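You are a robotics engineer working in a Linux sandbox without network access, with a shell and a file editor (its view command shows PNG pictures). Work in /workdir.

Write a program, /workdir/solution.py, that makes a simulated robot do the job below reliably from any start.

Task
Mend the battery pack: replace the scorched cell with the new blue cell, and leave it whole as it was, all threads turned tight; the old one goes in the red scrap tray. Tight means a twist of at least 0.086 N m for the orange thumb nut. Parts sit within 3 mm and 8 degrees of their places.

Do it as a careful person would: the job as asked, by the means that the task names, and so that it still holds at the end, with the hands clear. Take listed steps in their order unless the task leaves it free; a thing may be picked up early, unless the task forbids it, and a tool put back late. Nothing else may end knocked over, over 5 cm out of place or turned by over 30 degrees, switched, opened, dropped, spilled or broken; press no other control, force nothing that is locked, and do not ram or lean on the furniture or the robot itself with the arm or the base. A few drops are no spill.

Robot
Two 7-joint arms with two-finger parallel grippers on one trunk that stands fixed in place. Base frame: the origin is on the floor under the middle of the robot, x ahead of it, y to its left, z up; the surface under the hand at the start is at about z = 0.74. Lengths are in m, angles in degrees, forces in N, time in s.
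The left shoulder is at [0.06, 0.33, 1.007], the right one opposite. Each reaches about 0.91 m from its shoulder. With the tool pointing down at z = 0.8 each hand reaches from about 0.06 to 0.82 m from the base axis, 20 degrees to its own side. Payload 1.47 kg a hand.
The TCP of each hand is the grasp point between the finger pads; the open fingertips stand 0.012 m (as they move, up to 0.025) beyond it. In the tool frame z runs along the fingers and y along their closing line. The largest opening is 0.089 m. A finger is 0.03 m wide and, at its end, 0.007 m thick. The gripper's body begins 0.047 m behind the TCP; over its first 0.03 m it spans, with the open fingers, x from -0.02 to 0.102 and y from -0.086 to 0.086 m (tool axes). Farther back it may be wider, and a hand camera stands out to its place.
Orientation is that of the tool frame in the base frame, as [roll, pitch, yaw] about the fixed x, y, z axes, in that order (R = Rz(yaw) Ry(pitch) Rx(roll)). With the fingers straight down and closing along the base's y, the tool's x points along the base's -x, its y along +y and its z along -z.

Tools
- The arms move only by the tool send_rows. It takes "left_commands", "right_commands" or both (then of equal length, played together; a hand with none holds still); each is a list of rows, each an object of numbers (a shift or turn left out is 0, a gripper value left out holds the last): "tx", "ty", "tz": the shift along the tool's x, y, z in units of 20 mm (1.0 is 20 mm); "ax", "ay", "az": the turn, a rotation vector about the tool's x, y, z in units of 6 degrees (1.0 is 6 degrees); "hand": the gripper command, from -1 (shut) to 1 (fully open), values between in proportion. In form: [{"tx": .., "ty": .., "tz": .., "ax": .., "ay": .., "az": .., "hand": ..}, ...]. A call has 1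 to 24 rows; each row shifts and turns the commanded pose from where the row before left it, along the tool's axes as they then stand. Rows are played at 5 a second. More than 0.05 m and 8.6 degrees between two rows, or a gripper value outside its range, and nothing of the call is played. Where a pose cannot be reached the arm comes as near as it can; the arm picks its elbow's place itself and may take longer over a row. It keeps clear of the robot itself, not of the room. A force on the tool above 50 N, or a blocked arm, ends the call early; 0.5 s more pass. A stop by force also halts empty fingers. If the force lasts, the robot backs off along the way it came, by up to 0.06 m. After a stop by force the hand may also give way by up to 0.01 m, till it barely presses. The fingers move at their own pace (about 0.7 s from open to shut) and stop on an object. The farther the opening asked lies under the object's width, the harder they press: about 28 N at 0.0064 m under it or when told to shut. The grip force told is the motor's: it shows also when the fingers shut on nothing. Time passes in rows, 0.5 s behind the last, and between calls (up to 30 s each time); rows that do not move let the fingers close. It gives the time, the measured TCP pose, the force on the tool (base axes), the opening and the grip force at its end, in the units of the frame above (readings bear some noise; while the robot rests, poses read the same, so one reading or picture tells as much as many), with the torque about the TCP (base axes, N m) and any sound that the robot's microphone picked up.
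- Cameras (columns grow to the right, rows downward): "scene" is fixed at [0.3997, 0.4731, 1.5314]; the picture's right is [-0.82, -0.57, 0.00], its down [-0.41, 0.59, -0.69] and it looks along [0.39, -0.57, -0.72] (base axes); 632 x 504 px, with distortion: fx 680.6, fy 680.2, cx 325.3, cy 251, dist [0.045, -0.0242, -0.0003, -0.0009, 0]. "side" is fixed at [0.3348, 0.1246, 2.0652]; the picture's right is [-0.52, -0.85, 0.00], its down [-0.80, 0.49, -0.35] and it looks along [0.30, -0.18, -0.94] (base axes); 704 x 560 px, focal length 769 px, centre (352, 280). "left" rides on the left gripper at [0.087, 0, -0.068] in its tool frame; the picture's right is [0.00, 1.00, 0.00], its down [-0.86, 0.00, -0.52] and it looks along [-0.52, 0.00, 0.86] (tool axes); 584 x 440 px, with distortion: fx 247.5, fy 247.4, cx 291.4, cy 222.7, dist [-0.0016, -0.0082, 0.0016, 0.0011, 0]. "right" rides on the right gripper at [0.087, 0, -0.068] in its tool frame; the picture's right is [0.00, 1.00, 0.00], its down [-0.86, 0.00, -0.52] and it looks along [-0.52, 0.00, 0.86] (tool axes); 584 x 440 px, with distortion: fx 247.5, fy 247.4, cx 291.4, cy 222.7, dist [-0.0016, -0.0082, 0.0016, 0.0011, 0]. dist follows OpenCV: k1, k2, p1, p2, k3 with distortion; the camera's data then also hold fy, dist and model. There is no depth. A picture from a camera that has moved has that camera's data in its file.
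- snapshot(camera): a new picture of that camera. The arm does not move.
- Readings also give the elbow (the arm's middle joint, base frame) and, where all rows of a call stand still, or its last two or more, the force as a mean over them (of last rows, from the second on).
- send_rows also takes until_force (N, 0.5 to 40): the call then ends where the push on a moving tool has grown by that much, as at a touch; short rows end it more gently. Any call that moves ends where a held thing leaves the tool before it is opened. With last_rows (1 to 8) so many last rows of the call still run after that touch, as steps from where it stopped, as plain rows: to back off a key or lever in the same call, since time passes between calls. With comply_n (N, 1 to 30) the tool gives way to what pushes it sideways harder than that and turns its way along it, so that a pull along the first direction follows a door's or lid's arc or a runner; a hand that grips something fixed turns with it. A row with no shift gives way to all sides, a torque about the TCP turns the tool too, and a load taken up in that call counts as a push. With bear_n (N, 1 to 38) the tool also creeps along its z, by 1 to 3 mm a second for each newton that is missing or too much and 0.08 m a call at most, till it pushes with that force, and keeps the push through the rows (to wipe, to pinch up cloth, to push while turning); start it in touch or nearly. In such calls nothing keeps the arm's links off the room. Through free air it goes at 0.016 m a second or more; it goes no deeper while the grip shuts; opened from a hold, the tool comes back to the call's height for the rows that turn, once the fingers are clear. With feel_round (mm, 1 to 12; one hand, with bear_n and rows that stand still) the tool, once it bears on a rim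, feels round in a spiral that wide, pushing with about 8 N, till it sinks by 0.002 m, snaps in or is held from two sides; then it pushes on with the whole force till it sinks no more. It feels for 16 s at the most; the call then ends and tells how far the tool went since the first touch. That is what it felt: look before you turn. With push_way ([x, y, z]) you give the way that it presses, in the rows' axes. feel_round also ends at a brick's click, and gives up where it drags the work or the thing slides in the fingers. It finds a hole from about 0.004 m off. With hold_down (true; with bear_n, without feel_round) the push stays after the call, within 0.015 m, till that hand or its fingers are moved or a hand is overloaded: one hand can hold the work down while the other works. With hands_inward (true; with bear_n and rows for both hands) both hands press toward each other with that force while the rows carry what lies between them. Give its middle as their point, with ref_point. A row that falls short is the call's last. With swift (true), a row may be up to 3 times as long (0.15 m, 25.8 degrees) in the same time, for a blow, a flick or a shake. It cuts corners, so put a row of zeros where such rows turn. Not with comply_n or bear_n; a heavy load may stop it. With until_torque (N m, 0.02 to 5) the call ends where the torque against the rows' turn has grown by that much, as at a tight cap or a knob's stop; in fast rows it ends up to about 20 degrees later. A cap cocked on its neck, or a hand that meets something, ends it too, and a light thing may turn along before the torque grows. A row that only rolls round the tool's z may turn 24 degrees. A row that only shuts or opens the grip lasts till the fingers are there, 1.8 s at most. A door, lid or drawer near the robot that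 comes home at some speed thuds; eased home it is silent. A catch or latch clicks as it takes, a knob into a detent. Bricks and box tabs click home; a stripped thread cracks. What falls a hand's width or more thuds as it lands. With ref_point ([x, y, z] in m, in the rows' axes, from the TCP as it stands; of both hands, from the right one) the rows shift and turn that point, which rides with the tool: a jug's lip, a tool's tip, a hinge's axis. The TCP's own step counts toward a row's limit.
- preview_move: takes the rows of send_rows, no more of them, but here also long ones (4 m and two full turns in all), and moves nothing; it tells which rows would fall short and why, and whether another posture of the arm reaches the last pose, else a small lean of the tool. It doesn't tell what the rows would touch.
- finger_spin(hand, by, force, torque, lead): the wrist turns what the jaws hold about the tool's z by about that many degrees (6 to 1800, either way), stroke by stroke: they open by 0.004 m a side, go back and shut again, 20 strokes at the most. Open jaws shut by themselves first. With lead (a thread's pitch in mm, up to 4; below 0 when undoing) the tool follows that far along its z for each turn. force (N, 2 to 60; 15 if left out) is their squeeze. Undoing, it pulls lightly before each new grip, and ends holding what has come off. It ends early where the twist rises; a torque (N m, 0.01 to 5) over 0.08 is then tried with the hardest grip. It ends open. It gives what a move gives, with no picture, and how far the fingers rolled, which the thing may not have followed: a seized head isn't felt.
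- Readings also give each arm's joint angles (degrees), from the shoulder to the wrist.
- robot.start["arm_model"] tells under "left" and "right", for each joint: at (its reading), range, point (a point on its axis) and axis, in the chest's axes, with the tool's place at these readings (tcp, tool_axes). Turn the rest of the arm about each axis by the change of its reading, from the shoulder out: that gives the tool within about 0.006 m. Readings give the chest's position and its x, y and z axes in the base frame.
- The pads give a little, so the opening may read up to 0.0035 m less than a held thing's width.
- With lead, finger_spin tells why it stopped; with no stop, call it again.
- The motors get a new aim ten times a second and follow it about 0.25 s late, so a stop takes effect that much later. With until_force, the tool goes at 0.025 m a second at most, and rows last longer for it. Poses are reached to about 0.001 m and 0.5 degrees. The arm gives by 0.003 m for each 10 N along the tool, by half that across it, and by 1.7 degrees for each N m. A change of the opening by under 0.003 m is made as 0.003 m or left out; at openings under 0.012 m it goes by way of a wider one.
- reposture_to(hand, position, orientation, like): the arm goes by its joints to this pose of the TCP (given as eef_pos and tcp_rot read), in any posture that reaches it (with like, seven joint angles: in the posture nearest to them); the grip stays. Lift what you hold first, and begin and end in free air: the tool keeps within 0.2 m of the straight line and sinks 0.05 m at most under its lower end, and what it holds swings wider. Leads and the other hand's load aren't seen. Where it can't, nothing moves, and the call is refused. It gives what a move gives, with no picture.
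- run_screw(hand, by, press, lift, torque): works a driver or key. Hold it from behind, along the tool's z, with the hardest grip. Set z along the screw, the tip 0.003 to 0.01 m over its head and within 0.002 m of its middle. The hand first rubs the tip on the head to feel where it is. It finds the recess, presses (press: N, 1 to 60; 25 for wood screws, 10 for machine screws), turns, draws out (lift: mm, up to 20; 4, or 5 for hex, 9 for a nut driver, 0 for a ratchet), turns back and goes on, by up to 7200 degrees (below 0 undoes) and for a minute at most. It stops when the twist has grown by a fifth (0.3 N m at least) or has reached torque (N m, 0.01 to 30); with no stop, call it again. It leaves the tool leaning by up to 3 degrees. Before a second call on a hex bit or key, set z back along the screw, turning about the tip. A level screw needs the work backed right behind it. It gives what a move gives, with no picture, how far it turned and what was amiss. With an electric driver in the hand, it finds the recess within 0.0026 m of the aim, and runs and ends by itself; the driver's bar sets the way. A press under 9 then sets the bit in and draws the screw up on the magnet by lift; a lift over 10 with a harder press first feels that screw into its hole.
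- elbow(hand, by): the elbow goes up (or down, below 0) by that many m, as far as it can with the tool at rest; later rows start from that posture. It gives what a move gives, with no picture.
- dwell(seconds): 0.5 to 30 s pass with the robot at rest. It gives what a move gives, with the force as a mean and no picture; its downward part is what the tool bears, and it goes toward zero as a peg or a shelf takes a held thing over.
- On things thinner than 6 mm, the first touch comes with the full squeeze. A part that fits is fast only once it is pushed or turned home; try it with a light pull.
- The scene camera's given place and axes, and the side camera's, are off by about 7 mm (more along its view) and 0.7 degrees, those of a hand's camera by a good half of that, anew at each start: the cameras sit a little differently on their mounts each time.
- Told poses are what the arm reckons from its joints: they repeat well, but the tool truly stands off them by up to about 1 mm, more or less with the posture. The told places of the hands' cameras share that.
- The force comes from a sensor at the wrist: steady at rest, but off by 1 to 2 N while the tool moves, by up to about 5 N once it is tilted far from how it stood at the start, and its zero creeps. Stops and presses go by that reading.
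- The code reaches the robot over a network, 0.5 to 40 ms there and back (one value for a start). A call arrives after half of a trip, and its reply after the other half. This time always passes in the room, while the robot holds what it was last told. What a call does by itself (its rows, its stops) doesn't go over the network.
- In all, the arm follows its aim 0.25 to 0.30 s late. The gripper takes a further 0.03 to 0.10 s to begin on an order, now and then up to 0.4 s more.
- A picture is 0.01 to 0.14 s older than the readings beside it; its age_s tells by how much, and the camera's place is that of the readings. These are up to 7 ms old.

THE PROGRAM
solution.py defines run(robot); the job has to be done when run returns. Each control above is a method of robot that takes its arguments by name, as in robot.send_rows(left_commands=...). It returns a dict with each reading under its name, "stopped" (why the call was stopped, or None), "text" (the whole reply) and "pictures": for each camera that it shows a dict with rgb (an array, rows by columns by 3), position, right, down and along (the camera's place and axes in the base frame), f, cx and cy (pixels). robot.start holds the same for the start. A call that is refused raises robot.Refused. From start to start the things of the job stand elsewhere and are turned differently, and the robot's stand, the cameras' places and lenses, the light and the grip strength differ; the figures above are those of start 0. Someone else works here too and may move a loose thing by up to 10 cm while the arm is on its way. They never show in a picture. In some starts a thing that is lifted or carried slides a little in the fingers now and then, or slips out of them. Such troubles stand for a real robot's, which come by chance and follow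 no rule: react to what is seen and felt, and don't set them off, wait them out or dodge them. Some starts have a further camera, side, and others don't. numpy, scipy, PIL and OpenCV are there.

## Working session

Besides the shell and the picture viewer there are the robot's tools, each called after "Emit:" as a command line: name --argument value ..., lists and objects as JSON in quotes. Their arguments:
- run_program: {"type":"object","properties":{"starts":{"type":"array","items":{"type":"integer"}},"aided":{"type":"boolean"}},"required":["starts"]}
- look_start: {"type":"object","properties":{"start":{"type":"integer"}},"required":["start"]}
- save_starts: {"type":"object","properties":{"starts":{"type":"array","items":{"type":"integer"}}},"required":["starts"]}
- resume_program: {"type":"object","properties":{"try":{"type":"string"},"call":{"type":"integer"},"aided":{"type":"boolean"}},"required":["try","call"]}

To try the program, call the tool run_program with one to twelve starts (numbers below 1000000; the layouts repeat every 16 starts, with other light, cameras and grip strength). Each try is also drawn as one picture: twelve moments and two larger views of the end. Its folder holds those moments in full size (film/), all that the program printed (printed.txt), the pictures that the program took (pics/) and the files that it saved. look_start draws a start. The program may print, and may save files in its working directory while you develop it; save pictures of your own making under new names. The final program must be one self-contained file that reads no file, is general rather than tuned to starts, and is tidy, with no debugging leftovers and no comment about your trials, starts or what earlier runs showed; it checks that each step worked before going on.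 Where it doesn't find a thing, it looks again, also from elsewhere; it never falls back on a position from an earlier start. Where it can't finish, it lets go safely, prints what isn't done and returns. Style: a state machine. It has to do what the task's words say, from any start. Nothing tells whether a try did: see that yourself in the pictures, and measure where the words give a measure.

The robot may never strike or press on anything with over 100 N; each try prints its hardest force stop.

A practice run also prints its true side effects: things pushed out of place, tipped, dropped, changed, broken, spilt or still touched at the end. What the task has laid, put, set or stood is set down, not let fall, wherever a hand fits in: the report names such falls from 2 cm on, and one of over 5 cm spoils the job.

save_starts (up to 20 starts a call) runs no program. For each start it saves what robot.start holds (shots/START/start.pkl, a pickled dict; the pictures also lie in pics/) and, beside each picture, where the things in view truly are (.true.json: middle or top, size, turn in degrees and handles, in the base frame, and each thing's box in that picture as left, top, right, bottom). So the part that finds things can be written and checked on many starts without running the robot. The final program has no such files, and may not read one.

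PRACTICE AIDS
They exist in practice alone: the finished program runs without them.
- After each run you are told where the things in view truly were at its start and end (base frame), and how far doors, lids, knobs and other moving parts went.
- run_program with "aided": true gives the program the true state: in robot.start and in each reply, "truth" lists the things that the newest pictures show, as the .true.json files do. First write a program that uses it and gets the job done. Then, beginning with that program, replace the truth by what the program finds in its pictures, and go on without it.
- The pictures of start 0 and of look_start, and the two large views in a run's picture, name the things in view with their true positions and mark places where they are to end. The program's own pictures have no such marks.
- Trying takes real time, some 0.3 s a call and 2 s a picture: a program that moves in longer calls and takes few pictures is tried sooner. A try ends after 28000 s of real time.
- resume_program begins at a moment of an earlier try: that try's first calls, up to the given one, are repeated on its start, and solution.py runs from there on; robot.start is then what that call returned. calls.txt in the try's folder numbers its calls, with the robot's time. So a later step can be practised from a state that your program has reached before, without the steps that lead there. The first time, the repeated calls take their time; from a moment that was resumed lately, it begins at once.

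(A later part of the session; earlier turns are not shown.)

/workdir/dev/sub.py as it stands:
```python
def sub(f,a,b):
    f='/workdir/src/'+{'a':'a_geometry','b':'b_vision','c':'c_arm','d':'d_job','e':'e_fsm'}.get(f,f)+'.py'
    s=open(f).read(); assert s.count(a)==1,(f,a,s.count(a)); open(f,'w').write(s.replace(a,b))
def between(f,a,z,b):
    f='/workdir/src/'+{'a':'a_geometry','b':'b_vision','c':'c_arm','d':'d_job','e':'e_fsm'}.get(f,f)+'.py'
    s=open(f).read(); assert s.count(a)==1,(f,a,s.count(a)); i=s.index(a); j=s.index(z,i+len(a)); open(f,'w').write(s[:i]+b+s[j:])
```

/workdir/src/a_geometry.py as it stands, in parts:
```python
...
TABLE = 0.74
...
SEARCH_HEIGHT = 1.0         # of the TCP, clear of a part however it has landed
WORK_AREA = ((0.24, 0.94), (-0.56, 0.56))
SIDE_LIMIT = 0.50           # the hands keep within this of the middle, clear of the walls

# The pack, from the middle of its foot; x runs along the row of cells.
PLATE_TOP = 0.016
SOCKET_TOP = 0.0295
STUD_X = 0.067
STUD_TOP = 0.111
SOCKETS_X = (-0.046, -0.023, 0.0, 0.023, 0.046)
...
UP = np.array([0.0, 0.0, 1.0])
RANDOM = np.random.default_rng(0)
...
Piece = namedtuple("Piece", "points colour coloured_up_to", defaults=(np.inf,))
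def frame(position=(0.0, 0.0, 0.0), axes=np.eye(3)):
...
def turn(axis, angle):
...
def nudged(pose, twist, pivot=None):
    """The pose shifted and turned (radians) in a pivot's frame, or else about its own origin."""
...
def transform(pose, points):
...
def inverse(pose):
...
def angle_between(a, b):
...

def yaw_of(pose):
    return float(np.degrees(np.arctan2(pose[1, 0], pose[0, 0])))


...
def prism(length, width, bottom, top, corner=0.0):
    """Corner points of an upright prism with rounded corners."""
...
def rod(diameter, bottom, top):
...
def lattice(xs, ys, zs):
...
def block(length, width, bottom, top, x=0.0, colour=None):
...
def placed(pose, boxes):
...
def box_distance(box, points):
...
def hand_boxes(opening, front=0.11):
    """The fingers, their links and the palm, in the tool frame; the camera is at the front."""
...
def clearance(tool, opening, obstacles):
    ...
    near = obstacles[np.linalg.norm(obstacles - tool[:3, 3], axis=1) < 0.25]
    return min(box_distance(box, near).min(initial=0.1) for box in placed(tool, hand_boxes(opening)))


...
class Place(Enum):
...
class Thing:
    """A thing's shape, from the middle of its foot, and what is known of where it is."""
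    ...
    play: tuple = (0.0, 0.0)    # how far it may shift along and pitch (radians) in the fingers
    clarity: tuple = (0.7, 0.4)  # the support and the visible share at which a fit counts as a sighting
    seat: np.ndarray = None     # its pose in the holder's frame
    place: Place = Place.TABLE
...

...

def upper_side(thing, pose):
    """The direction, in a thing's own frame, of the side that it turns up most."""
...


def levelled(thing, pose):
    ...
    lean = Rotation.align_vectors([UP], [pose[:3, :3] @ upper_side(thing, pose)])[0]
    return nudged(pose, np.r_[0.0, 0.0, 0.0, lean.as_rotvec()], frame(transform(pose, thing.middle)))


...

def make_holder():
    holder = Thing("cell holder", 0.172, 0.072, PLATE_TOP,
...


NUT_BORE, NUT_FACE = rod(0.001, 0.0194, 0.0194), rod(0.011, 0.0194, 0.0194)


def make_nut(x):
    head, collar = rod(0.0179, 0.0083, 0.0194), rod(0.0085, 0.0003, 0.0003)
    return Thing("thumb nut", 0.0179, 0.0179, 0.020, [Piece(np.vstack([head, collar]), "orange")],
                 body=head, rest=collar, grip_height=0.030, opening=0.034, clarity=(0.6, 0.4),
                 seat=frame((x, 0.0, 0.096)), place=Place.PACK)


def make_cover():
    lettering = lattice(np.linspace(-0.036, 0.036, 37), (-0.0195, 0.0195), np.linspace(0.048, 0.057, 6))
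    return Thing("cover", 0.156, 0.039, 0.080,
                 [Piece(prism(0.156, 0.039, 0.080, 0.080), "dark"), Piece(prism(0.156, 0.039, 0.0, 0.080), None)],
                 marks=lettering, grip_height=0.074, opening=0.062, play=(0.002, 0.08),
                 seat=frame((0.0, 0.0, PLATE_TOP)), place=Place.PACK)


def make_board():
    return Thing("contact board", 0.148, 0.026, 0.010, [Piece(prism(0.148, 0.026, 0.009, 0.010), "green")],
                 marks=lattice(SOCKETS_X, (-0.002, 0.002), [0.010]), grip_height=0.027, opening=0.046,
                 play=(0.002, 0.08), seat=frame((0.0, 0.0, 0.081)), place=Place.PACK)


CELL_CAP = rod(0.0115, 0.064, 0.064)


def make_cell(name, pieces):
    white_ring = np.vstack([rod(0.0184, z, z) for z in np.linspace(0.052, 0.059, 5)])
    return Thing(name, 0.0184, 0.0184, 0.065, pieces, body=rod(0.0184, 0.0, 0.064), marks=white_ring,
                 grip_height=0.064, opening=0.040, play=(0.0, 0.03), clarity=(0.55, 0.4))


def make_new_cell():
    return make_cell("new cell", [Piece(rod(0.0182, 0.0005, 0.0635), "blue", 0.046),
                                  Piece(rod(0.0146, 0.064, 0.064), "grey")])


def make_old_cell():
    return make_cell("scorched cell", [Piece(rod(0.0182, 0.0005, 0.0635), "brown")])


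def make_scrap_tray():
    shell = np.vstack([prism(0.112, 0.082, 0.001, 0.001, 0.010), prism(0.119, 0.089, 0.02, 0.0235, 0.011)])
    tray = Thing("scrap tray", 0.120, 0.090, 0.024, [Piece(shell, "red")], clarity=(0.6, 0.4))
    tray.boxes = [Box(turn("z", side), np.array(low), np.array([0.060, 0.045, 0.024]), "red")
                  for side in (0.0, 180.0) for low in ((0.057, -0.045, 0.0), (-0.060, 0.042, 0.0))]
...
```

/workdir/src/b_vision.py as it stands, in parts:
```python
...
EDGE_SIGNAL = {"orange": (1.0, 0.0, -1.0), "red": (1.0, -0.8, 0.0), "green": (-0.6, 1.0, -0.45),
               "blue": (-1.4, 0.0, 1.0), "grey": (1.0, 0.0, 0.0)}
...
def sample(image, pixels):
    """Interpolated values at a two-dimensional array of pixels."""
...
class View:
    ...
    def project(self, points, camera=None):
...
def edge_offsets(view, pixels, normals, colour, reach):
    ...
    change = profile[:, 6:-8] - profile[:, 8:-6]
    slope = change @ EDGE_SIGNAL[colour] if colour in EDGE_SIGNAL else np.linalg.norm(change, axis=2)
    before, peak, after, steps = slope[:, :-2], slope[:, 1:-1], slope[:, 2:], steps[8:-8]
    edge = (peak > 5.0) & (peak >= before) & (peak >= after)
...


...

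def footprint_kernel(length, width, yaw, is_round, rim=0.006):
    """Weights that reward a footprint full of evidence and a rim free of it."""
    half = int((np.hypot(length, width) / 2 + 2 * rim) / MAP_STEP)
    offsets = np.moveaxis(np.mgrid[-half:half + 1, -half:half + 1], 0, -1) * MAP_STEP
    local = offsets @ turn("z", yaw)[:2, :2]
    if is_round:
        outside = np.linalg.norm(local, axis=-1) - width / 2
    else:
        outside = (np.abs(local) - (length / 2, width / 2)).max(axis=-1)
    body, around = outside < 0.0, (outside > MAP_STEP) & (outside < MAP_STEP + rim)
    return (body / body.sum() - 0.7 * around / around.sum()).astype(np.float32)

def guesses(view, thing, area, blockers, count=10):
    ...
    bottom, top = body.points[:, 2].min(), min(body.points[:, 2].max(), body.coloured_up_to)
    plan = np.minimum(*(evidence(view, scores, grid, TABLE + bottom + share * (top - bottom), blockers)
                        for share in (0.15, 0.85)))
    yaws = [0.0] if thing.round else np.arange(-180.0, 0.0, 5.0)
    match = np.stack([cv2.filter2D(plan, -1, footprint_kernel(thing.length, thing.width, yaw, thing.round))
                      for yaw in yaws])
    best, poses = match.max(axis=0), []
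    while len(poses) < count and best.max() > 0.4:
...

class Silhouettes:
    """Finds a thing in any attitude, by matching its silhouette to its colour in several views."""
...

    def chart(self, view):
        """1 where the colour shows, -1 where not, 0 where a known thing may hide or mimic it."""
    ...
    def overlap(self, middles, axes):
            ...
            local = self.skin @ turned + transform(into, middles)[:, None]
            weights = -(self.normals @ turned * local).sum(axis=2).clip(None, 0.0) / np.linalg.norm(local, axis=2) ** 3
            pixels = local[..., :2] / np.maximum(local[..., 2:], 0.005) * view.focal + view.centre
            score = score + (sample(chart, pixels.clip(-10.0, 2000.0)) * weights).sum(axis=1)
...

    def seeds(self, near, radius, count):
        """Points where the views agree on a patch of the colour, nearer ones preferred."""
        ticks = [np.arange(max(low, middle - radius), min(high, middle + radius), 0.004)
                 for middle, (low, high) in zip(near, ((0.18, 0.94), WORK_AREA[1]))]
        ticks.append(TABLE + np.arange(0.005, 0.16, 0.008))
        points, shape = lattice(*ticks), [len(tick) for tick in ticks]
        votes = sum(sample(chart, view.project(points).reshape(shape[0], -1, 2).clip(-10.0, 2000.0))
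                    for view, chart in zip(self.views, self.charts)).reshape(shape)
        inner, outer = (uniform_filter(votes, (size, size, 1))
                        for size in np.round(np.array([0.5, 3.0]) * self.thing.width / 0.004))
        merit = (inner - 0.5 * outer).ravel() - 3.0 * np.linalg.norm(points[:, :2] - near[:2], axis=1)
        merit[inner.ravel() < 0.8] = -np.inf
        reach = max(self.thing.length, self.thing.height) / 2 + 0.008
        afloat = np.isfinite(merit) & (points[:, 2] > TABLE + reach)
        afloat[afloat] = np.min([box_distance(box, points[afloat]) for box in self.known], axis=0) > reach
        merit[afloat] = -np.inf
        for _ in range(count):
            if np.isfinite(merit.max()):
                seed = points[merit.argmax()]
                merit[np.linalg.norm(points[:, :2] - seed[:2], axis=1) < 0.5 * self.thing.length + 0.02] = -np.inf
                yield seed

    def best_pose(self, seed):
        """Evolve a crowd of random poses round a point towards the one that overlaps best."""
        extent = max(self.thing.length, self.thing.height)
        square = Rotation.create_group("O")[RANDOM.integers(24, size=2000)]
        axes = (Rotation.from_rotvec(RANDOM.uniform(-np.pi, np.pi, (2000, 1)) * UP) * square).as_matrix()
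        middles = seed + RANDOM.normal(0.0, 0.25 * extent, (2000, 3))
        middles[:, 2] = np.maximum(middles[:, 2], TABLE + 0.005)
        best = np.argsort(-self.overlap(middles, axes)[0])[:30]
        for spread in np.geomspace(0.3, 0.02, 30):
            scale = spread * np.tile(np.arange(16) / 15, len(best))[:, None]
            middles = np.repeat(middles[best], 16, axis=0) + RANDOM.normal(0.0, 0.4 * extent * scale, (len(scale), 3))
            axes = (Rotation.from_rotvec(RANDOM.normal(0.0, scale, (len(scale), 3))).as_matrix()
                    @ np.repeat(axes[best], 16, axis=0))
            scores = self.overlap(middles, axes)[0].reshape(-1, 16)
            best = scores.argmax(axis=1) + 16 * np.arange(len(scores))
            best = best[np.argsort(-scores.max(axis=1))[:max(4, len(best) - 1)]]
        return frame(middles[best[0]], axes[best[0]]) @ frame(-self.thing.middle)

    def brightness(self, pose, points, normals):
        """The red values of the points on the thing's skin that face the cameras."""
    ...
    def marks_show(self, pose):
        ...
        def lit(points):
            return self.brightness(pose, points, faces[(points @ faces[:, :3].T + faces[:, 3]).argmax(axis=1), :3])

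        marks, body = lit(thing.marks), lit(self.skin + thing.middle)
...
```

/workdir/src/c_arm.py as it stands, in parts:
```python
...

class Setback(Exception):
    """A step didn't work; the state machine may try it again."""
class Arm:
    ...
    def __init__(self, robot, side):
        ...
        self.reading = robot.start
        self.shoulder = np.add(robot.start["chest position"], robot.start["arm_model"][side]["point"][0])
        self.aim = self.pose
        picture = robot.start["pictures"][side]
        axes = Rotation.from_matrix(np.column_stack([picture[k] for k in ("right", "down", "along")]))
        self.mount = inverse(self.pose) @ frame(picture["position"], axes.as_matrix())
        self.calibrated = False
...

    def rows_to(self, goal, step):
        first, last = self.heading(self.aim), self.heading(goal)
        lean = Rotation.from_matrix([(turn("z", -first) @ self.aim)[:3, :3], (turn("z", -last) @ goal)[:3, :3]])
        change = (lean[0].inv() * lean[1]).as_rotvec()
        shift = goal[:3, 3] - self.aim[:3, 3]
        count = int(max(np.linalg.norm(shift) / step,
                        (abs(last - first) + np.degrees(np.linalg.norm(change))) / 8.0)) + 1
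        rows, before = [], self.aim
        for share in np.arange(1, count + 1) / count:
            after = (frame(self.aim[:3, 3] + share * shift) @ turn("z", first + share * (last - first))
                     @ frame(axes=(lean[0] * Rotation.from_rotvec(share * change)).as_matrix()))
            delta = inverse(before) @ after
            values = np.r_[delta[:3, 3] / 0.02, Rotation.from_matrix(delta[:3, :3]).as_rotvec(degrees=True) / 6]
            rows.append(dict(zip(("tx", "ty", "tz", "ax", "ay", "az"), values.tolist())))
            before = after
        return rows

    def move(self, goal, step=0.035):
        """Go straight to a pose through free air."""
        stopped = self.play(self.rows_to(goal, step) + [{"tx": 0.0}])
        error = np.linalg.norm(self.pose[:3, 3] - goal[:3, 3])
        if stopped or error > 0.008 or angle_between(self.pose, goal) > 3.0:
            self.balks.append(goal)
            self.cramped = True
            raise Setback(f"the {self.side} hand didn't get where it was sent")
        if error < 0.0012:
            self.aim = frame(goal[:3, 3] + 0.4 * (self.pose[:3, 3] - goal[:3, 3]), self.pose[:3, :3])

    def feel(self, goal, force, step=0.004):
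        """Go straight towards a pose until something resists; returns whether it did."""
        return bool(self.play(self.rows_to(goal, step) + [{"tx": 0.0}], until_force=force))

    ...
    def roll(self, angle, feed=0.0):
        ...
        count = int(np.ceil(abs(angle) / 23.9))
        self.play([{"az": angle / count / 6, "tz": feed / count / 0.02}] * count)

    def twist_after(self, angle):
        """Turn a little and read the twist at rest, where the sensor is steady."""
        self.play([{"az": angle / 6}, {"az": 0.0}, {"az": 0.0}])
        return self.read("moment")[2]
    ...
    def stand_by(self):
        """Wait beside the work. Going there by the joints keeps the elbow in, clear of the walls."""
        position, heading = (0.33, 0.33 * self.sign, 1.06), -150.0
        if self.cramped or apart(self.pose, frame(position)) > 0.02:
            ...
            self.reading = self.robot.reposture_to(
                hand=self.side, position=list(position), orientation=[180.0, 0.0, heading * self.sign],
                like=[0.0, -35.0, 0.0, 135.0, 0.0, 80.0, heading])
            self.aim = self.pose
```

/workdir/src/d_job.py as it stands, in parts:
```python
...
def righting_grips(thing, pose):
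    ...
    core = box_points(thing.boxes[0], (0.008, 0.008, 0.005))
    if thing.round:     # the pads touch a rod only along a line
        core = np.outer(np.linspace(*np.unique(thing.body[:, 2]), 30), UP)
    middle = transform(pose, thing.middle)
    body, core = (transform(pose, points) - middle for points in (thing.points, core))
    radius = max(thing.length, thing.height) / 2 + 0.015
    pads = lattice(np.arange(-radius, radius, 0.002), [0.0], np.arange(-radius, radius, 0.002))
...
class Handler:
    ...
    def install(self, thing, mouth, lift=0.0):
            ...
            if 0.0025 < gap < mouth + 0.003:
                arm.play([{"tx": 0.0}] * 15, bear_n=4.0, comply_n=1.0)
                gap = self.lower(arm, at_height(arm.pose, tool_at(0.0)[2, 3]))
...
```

```bash
cd /workdir && cp -r src tmp/src_ctx7 && (python dev/ft.py 036_start57 40 > tmp/ft_before.txt 2>&1; python dev/ps.py 041_start64 60 nut 6 > tmp/ps_before.txt 2>&1; python dev/ps.py 041_start64 45 cover 4 >> tmp/ps_before.txt 2>&1) ; cat tmp/ft_before.txt tmp/ps_before.txt | cut -c1-200
```

```text
start57 61 cover rough err [-0.9  0.7  3.7] tilt 78/90 a0.82 g-0.05 | err [-1.1  0.7  2.8] tilt 83/90 a0.85 g-0.08 8s
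start57 65 cover CLOSE ASKEW err [-0.4  0.1  0.5] tilt 90/90 a0.87 9 90 90 90 4s
start57 70 cover rough err [-1.1 -1.1 -0.5] tilt 179/180 a0.86 g-0.11 | err [-1.3 -1.5  0.1] tilt 179/180 a0.84 g-0.09 8s
start57 74 cover CLOSE ASKEW err [ 0.1  0.6 -0. ] tilt 180/180 a0.89 19 70 82 82 4s
start57 81 cover rough err [ 1.1 -2.2 -0.7] tilt 92/90 a0.84 g-0.07 | err [ 1.3 -1.6  1.1] tilt 88/90 a0.83 g-0.14 8s
start57 85 cover CLOSE ASKEW err [-0.   0.2 -0. ] tilt 90/90 a0.80 8 91 91 91 4s
start57 108 thumb nut rough err [0.1 1.2 0.5] tilt 114/90 a0.84 g0.01 | err [-12.3  70.3 -44.1] tilt 123/0 a0.22 g0.11 8s
start57 112 thumb nut CLOSE ASKEW err [-0.   0.4 -0. ] tilt 90/90 a0.90 56 92 92 92 4s
start57 119 thumb nut rough err [ 0.6 -0.7  1.2] tilt 122/90 a0.79 g-0.08 8s
start57 123 thumb nut CLOSE ASKEW err [ 0.1  0.4 -0. ] tilt 90/90 a0.84 58 89 93 89 4s
Traceback (most recent call last):
  File "/workdir/dev/ps.py", line 33, in <module>
    run,i,name,n=args[0],int(args[1]),args[2],int(args[3]); b=full_bench(run,i)
                                                              ~~~~~~~~~~^^^^^^^
  File "/workdir/dev/ps.py", line 5, in full_bench
    S=pickle.load(open('/workdir/shots/%s/start.pkl'%run.split('start')[-1],'rb'))
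                  ~~~~^^^^^^^^^^^^^^^^^^^^^^^^^^^^^^^^^^^^^^^^^^^^^^^^^^^^^^^^^^^
FileNotFoundError: [Errno 2] No such file or directory: '/workdir/shots/64/start.pkl'
Traceback (most recent call last):
  File "/workdir/dev/ps.py", line 33, in <module>
    run,i,name,n=args[0],int(args[1]),args[2],int(args[3]); b=full_bench(run,i)
                                                              ~~~~~~~~~~^^^^^^^
  File "/workdir/dev/ps.py", line 5, in full_bench
    S=pickle.load(open('/workdir/shots/%s/start.pkl'%run.split('start')[-1],'rb'))
                  ~~~~^^^^^^^^^^^^^^^^^^^^^^^^^^^^^^^^^^^^^^^^^^^^^^^^^^^^^^^^^^^
FileNotFoundError: [Errno 2] No such file or directory: '/workdir/shots/64/start.pkl'
```

```bash
cd /workdir && sed -i "s|run.split('start')\[-1\],'rb'|(int(run.split('start')[-1])%16),'rb'|" dev/ps.py && (python dev/ps.py 041_start64 60 nut 6 > tmp/ps_before.txt 2>&1; python dev/ps.py 041_start64 45 cover 4 >> tmp/ps_before.txt 2>&1;  python dev/ps.py 041_start64 45 board 4 >> tmp/ps_before.txt 2>&1) ; cat tmp/ps_before.txt | cut -c1-200
```

```text
ok  [0.52 0.02] gap 80 tilt 90 l[s19 p0 c1.02>p-0 (0.51 0.05)] l[s18 p60 c0.56>p-30 (0.50 0.05)] 0s
ok  [ 0.67 -0.17] gap 43 tilt 90 r[s19 p0 c1.03>p-0 (0.49 -0.06)] r[s18 p60 c0.53>p-30 (0.50 -0.06)] 0s
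ok  [ 0.59 -0.4 ] gap 157 tilt 180 r[s18 p60 c1.67>p-30 (0.45 0.02)] l[s18 p60 c0.52>p-30 (0.50 0.05)] 1s
ok  [ 0.45 -0.17] gap 9 tilt 90 l[s18 p0 c1.23>p0 (0.48 0.04)] l[s18 p60 c0.52>p-30 (0.50 0.05)] 0s
ok  [0.63 0.09] gap 60 tilt 90 l[s18 p60 c0.52>p-30 (0.50 0.05)] 0s
ok  [ 0.71 -0.14] gap 41 tilt 90 r[s19 p0 c1.02>p0 (0.47 -0.08)] l[s18 p60 c0.55>p-30 (0.50 0.05)] 0s
6 of 6
ok  [ 0.59 -0.4 ] gap 122 tilt 180 r[s39 p0 c2.02>p0 (0.53 -0.26)] r[s39 p-30 c1.28>p60 (0.50 -0.22)] r[s39 p-30 c0.30>p60 (0.50 -0.29)] 4s
ok  [ 0.69 -0.12] gap 6 tilt 90 r[s80 p-30 c1.38>p60 (0.55 -0.22)] l[s39 p60 c0.28>p-30 (0.50 0.14)] 2s
ok  [ 0.63 -0.17] gap 5 tilt 90 r[s39 p60 c0.28>p-30 (0.53 -0.26)] 1s
ok  [ 0.52 -0.05] gap 31 tilt 90 l[s39 p-30 c0.29>p60 (0.50 0.19)] 1s
4 of 4
ok  [0.53 0.01] gap 30 tilt 180 l[s26 p-30 c1.63>p60 (0.50 0.13)] r[s26 p60 c0.64>p-30 (0.50 -0.02)] 1s
ok  [ 0.59 -0.4 ] gap 133 tilt 90 r[s10 p0 c2.12>p0 (0.45 -0.04)] r[s10 p-30 c1.37>p60 (0.43 -0.08)] l[s26 p-30 c0.70>p60 (0.50 0.19)] 2s
ok  [ 0.72 -0.15] gap 33 tilt 180 r[s26 p0 c2.24>p0 (0.45 -0.06)] l[s26 p-30 c1.63>p60 (0.50 0.13)] r[s26 p60 c0.64>p-30 (0.50 -0.02)] 2s
ok  [ 0.53 -0.01] gap 44 tilt 90 l[s10 p-30 c1.36>p60 (0.50 0.13)] r[s26 p60 c0.64>p-30 (0.48 -0.03)] 1s
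4 of 4
```

```bash
cd /workdir && python - <<'E'
exec(open('dev/sub.py').read())
# ---- geometry
sub('a','''    return min(box_distance(box, near).min(initial=0.1) for box in placed(tool, hand_boxes(opening)))
''','''    hand = placed(tool, hand_boxes(opening))
    return min(box_distance(box, near).min(initial=0.1) for box in hand)
''')
sub('a','''    clarity: tuple = (0.7, 0.4)  # the support and the visible share at which a fit counts as a sighting
''','''    clarity: tuple = (0.7, 0.4)     # the support and visible share that make a fit a sighting
''')
sub('a','''    return nudged(pose, np.r_[0.0, 0.0, 0.0, lean.as_rotvec()], frame(transform(pose, thing.middle)))
''','''    return nudged(pose, np.r_[np.zeros(3), lean.as_rotvec()], frame(transform(pose, thing.middle)))
''')
between('a','def make_holder():','def make_scrap_tray():','''NUT_BORE, NUT_FACE = rod(0.001, 0.0194, 0.0194), rod(0.011, 0.0194, 0.0194)
CELL_CAP = rod(0.0115, 0.064, 0.064)


def make_holder():
    plate = Piece(prism(0.172, 0.072, 0.013, PLATE_TOP, 0.0145), "orange")
    holder = Thing("cell holder", 0.172, 0.072, PLATE_TOP, [plate], clarity=(0.7, 0.25))
    holder.boxes += [block(0.021, 0.021, PLATE_TOP, 0.081, x, "blue") for x in SOCKETS_X]
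    holder.boxes += [block(0.005, 0.005, PLATE_TOP, STUD_TOP, x) for x in (-STUD_X, STUD_X)]
    holder.boxes += [block(0.116, 0.024, PLATE_TOP, SOCKET_TOP, colour="brown")]
    return holder


def make_nut(x):
    head, collar = rod(0.0179, 0.0083, 0.0194), rod(0.0085, 0.0003, 0.0003)
    return Thing("thumb nut", 0.0179, 0.0179, 0.020, [Piece(np.vstack([head, collar]), "orange")],
                 body=head, rest=collar, grip_height=0.030, opening=0.034, clarity=(0.6, 0.4),
                 seat=frame((x, 0.0, 0.096)), place=Place.PACK)


def make_cover():
    lid, shell = prism(0.156, 0.039, 0.080, 0.080), prism(0.156, 0.039, 0.0, 0.080)
    lettering = lattice(np.linspace(-0.036, 0.036, 37), (-0.0195, 0.0195),
                        np.linspace(0.048, 0.057, 6))
    return Thing("cover", 0.156, 0.039, 0.080, [Piece(lid, "dark"), Piece(shell, None)],
                 marks=lettering, grip_height=0.074, opening=0.062, play=(0.002, 0.08),
                 seat=frame((0.0, 0.0, PLATE_TOP)), place=Place.PACK)


def make_board():
    face = prism(0.148, 0.026, 0.009, 0.010)
    contacts = lattice(SOCKETS_X, (-0.002, 0.002), [0.010])
    return Thing("contact board", 0.148, 0.026, 0.010, [Piece(face, "green")],
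                 marks=contacts, grip_height=0.027, opening=0.046, play=(0.002, 0.08),
                 seat=frame((0.0, 0.0, 0.081)), place=Place.PACK)


def make_cell(name, pieces):
    white_ring = np.vstack([rod(0.0184, z, z) for z in np.linspace(0.052, 0.059, 5)])
    return Thing(name, 0.0184, 0.0184, 0.065, pieces, body=rod(0.0184, 0.0, 0.064),
                 marks=white_ring, grip_height=0.064, opening=0.040, play=(0.0, 0.03),
                 clarity=(0.55, 0.4))


def make_new_cell():
    return make_cell("new cell", [Piece(rod(0.0182, 0.0005, 0.0635), "blue", 0.046),
                                  Piece(rod(0.0146, 0.064, 0.064), "grey")])


def make_old_cell():
    return make_cell("scorched cell", [Piece(rod(0.0182, 0.0005, 0.0635), "brown")])


''')
sub('a','''    shell = np.vstack([prism(0.112, 0.082, 0.001, 0.001, 0.010), prism(0.119, 0.089, 0.02, 0.0235, 0.011)])
''','''    shell = np.vstack([prism(0.112, 0.082, 0.001, 0.001, 0.010),
                       prism(0.119, 0.089, 0.020, 0.0235, 0.011)])
''')
sub('a','''def yaw_of(pose):''','''def pitch_towards(axes, up):
    """The hand's pitch once a direction that turns with it points up."""
    return float(np.degrees(np.arctan2(up @ axes[:, 0], -up @ axes[:, 2])))


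def yaw_of(pose):''')
sub('a','''def upper_side(thing, pose):''','''def height_range(thing, pose):
    """The heights of a thing's lowest and highest points."""
    heights = transform(pose, thing.points)[:, 2]
    return heights.min(), heights.max()


def upper_side(thing, pose):''')
# ---- vision
sub('b','''    slope = change @ EDGE_SIGNAL[colour] if colour in EDGE_SIGNAL else np.linalg.norm(change, axis=2)
''','''    signal = EDGE_SIGNAL.get(colour)
    slope = np.linalg.norm(change, axis=2) if signal is None else change @ signal
''')
sub('b','''    plan = np.minimum(*(evidence(view, scores, grid, TABLE + bottom + share * (top - bottom), blockers)
                        for share in (0.15, 0.85)))
    yaws = [0.0] if thing.round else np.arange(-180.0, 0.0, 5.0)
    match = np.stack([cv2.filter2D(plan, -1, footprint_kernel(thing.length, thing.width, yaw, thing.round))
                      for yaw in yaws])
''','''    heights = TABLE + bottom + np.array([0.15, 0.85]) * (top - bottom)
    plan = np.minimum(*(evidence(view, scores, grid, height, blockers) for height in heights))
    yaws = [0.0] if thing.round else np.arange(-180.0, 0.0, 5.0)
    match = np.stack([cv2.filter2D(plan, -1, footprint_kernel(thing, yaw)) for yaw in yaws])
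''')
sub('b','def footprint_kernel(length, width, yaw, is_round, rim=0.006):','def footprint_kernel(thing, yaw, rim=0.006):')
sub('b','''    half = int((np.hypot(length, width) / 2''','''    half = int((np.hypot(thing.length, thing.width) / 2''')
sub('b','''    if is_round:
        outside = np.linalg.norm(local, axis=-1) - width / 2
    else:
        outside = (np.abs(local) - (length / 2, width / 2)).max(axis=-1)
''','''    if thing.round:
        outside = np.linalg.norm(local, axis=-1) - thing.width / 2
    else:
        outside = (np.abs(local) - (thing.length / 2, thing.width / 2)).max(axis=-1)
''')
between('b','class Silhouettes:','    def chart(self, view):','''def skin_samples(thing, count=500):
    """Points spread evenly over a thing's coloured skin, from its middle, and the normals there."""
    hull = ConvexHull(thing.points)
    facets, normals = thing.points[hull.simplices], hull.equations[:, :3]
    sides = facets[:, 1:] - facets[:, :1]
    areas = np.linalg.norm(np.cross(sides[:, 0], sides[:, 1]), axis=1)
    if thing.colour == "blue":      # its ends are bare metal
        areas *= np.abs(normals[:, 2]) < 0.9
    chosen = np.searchsorted(np.cumsum(areas), (np.arange(count) + 0.5) / count * areas.sum())
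    points = np.einsum("nk,nkd->nd", RANDOM.dirichlet((1, 1, 1), count), facets[chosen])
    return points - thing.middle, normals[chosen]


class Silhouettes:
    """Finds a thing in any attitude, by matching its silhouette to its colour in several views."""

    def __init__(self, views, thing, known):
        self.views, self.thing, self.known = views, thing, known
        self.charts = [self.chart(view) for view in views]
        self.skin, self.normals = skin_samples(thing)

''')
sub('b','''            weights = -(self.normals @ turned * local).sum(axis=2).clip(None, 0.0) / np.linalg.norm(local, axis=2) ** 3
''','''            facing = -(self.normals @ turned * local).sum(axis=2).clip(None, 0.0)
            weights = facing / np.linalg.norm(local, axis=2) ** 3
''')
between('b','    def seeds(self','    def brightness(self','''    def seeds(self, near, radius, count):
        """Points where the views agree on a patch of the colour, nearer ones preferred."""
        thing = self.thing
        ticks = [np.arange(max(low, middle - radius), min(high, middle + radius), 0.004)
                 for middle, (low, high) in zip(near, SEARCH_AREA)]
        ticks.append(TABLE + np.arange(0.005, 0.16, 0.008))
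        points, shape = lattice(*ticks), [len(tick) for tick in ticks]

        def distances(point):
            return np.linalg.norm(points[:, :2] - point[:2], axis=1)

        votes = sum(sample(chart, view.project(points).reshape(shape[0], -1, 2).clip(-10.0, 2000.0))
                    for view, chart in zip(self.views, self.charts)).reshape(shape)
        inner, outer = (uniform_filter(votes, (size, size, 1)).ravel()
                        for size in np.round(np.array([0.5, 3.0]) * thing.width / 0.004))
        merit = np.where(inner < 0.8, -np.inf, inner - 0.5 * outer - 3.0 * distances(near))
        reach = max(thing.length, thing.height) / 2 + 0.008
        high = np.flatnonzero(np.isfinite(merit) & (points[:, 2] > TABLE + reach))
        afloat = np.min([box_distance(box, points[high]) for box in self.known], axis=0) > reach
        merit[high[afloat]] = -np.inf
        for _ in range(count):
            if np.isfinite(merit.max()):
                seed = points[merit.argmax()]
                merit[distances(seed) < 0.5 * thing.length + 0.02] = -np.inf
                yield seed

    def best_pose(self, seed, crowd=2000, brood=16):
        """Evolve a crowd of random poses round a point towards the one that overlaps best."""
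        extent = max(self.thing.length, self.thing.height)
        square = Rotation.create_group("O")[RANDOM.integers(24, size=crowd)]
        yaws = Rotation.from_rotvec(RANDOM.uniform(-np.pi, np.pi, (crowd, 1)) * UP)
        axes = (yaws * square).as_matrix()
        middles = seed + RANDOM.normal(0.0, 0.25 * extent, (crowd, 3))
        middles[:, 2] = np.maximum(middles[:, 2], TABLE + 0.005)
        best = np.argsort(-self.overlap(middles, axes)[0])[:30]
        for spread in np.geomspace(0.3, 0.02, 30):
            parents = np.repeat(best, brood)
            scales = spread * np.tile(np.linspace(0.0, 1.0, brood), len(best))[:, None] * np.ones(3)
            middles = middles[parents] + RANDOM.normal(0.0, 0.4 * extent * scales)
            axes = Rotation.from_rotvec(RANDOM.normal(0.0, scales)).as_matrix() @ axes[parents]
            scores = self.overlap(middles, axes)[0].reshape(-1, brood)
            best = scores.argmax(axis=1) + brood * np.arange(len(scores))
            best = best[np.argsort(-scores.max(axis=1))[:max(4, len(best) - 1)]]
        return frame(middles[best[0]], axes[best[0]]) @ frame(-self.thing.middle)

''')
sub('a','''WORK_AREA = ((0.24, 0.94), (-0.56, 0.56))
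''','''WORK_AREA = ((0.24, 0.94), (-0.56, 0.56))
SEARCH_AREA = ((0.18, 0.94), (-0.56, 0.56))
''')
sub('b','''            return self.brightness(pose, points, faces[(points @ faces[:, :3].T + faces[:, 3]).argmax(axis=1), :3])
''','''            nearest = (points @ faces[:, :3].T + faces[:, 3]).argmax(axis=1)
            return self.brightness(pose, points, faces[nearest, :3])
''')
# ---- arm
sub('c','''        self.shoulder = np.add(robot.start["chest position"], robot.start["arm_model"][side]["point"][0])
''','''        self.shoulder = np.add(robot.start["chest position"],
                               robot.start["arm_model"][side]["point"][0])
''')
sub('c','''        axes = Rotation.from_matrix(np.column_stack([picture[k] for k in ("right", "down", "along")]))
''','''        axes = Rotation.from_matrix(np.c_[picture["right"], picture["down"], picture["along"]])
''')
between('c','    def rows_to(self','    def feel(self','''    def rows_to(self, goal, step):
        """Rows along a straight line, with the wrist turning the way that stays in its range."""
        start, first, last = self.aim, self.heading(self.aim), self.heading(goal)
        lean, final_lean = (Rotation.from_matrix((turn("z", -heading) @ pose)[:3, :3])
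                            for heading, pose in ((first, start), (last, goal)))
        change, shift = (lean.inv() * final_lean).as_rotvec(), goal[:3, 3] - start[:3, 3]
        count = int(max(np.linalg.norm(shift) / step,
                        (abs(last - first) + np.degrees(np.linalg.norm(change))) / 8.0)) + 1
        rows, before = [], start
        for share in np.arange(1, count + 1) / count:
            after = (frame(start[:3, 3] + share * shift) @ turn("z", first + share * (last - first))
                     @ frame(axes=(lean * Rotation.from_rotvec(share * change)).as_matrix()))
            delta = inverse(before) @ after
            angles = Rotation.from_matrix(delta[:3, :3]).as_rotvec(degrees=True)
            values = np.r_[delta[:3, 3] / ROW_SHIFT, angles / ROW_TURN]
            rows.append(dict(zip(("tx", "ty", "tz", "ax", "ay", "az"), values.tolist())))
            before = after
        return rows

    def move(self, goal, step=0.035):
        """Go straight to a pose through free air."""
        stopped = self.play(self.rows_to(goal, step) + [PAUSE])
        miss = self.pose[:3, 3] - goal[:3, 3]
        if stopped or np.linalg.norm(miss) > 0.008 or angle_between(self.pose, goal) > 3.0:
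            self.balks.append(goal)
            self.cramped = True
            raise Setback(f"the {self.side} hand didn't get where it was sent")
        if np.linalg.norm(miss) < 0.0012:       # so small a miss is partly the reading's own
            self.aim = frame(goal[:3, 3] + 0.4 * miss, self.pose[:3, :3])

''')
sub('c','''self.rows_to(goal, step) + [{"tx": 0.0}], until_force''','''self.rows_to(goal, step) + [PAUSE], until_force''')
sub('c','''[{"az": angle / count / 6, "tz": feed / count / 0.02}]''','''[{"az": angle / count / ROW_TURN, "tz": feed / count / ROW_SHIFT}]''')
sub('c','''[{"az": angle / 6}, {"az": 0.0}, {"az": 0.0}]''','''[{"az": angle / ROW_TURN}, PAUSE, PAUSE]''')
sub('d','''[{"tx": 0.0}] * 15''','''[PAUSE] * 15''')
sub('c','''class Setback(Exception):''','''ROW_SHIFT, ROW_TURN = 0.02, 6.0     # the units of a row
PAUSE = {"tx": 0.0}


class Setback(Exception):''')
sub('c','''        """Wait beside the work. Going there by the joints keeps the elbow in, clear of the walls."""''','''        """Wait beside the work. Going by the joints keeps the elbow in, clear of the walls."""''')
sub('c','''                hand=self.side, position=list(position), orientation=[180.0, 0.0, heading * self.sign],
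''','''                hand=self.side, position=position, orientation=[180.0, 0.0, heading * self.sign],
''')
sub('c','''position, heading = (0.33, 0.33 * self.sign, 1.06), -150.0''','''position, heading = [0.33, 0.33 * self.sign, 1.06], -150.0''')
E
awk 'length($0)>100{print FILENAME":"FNR": "$0}' src/[abc]*.py
```

```text
(no output)
```

```bash
cd /workdir && ls && wc -l src/*.py && cat build.sh && awk 'length($0)>100{print FILENAME":"FNR}' src/*.py | wc -l
```

```text
build.sh
dev
pics
runs
shots
solution.py
src
start0
tmp
  326 src/a_geometry.py
  399 src/b_vision.py
  198 src/c_arm.py
  797 src/d_job.py
  309 src/e_fsm.py
 2029 total
#!/bin/bash
cd /workdir
cat src/a_geometry.py src/b_vision.py src/c_arm.py src/d_job.py src/e_fsm.py > solution.py
[ "$1" = final ] || cat dev/hook.py "$@" >> solution.py
python -c "import ast;ast.parse(open('solution.py').read())" && wc -l solution.py
53
```

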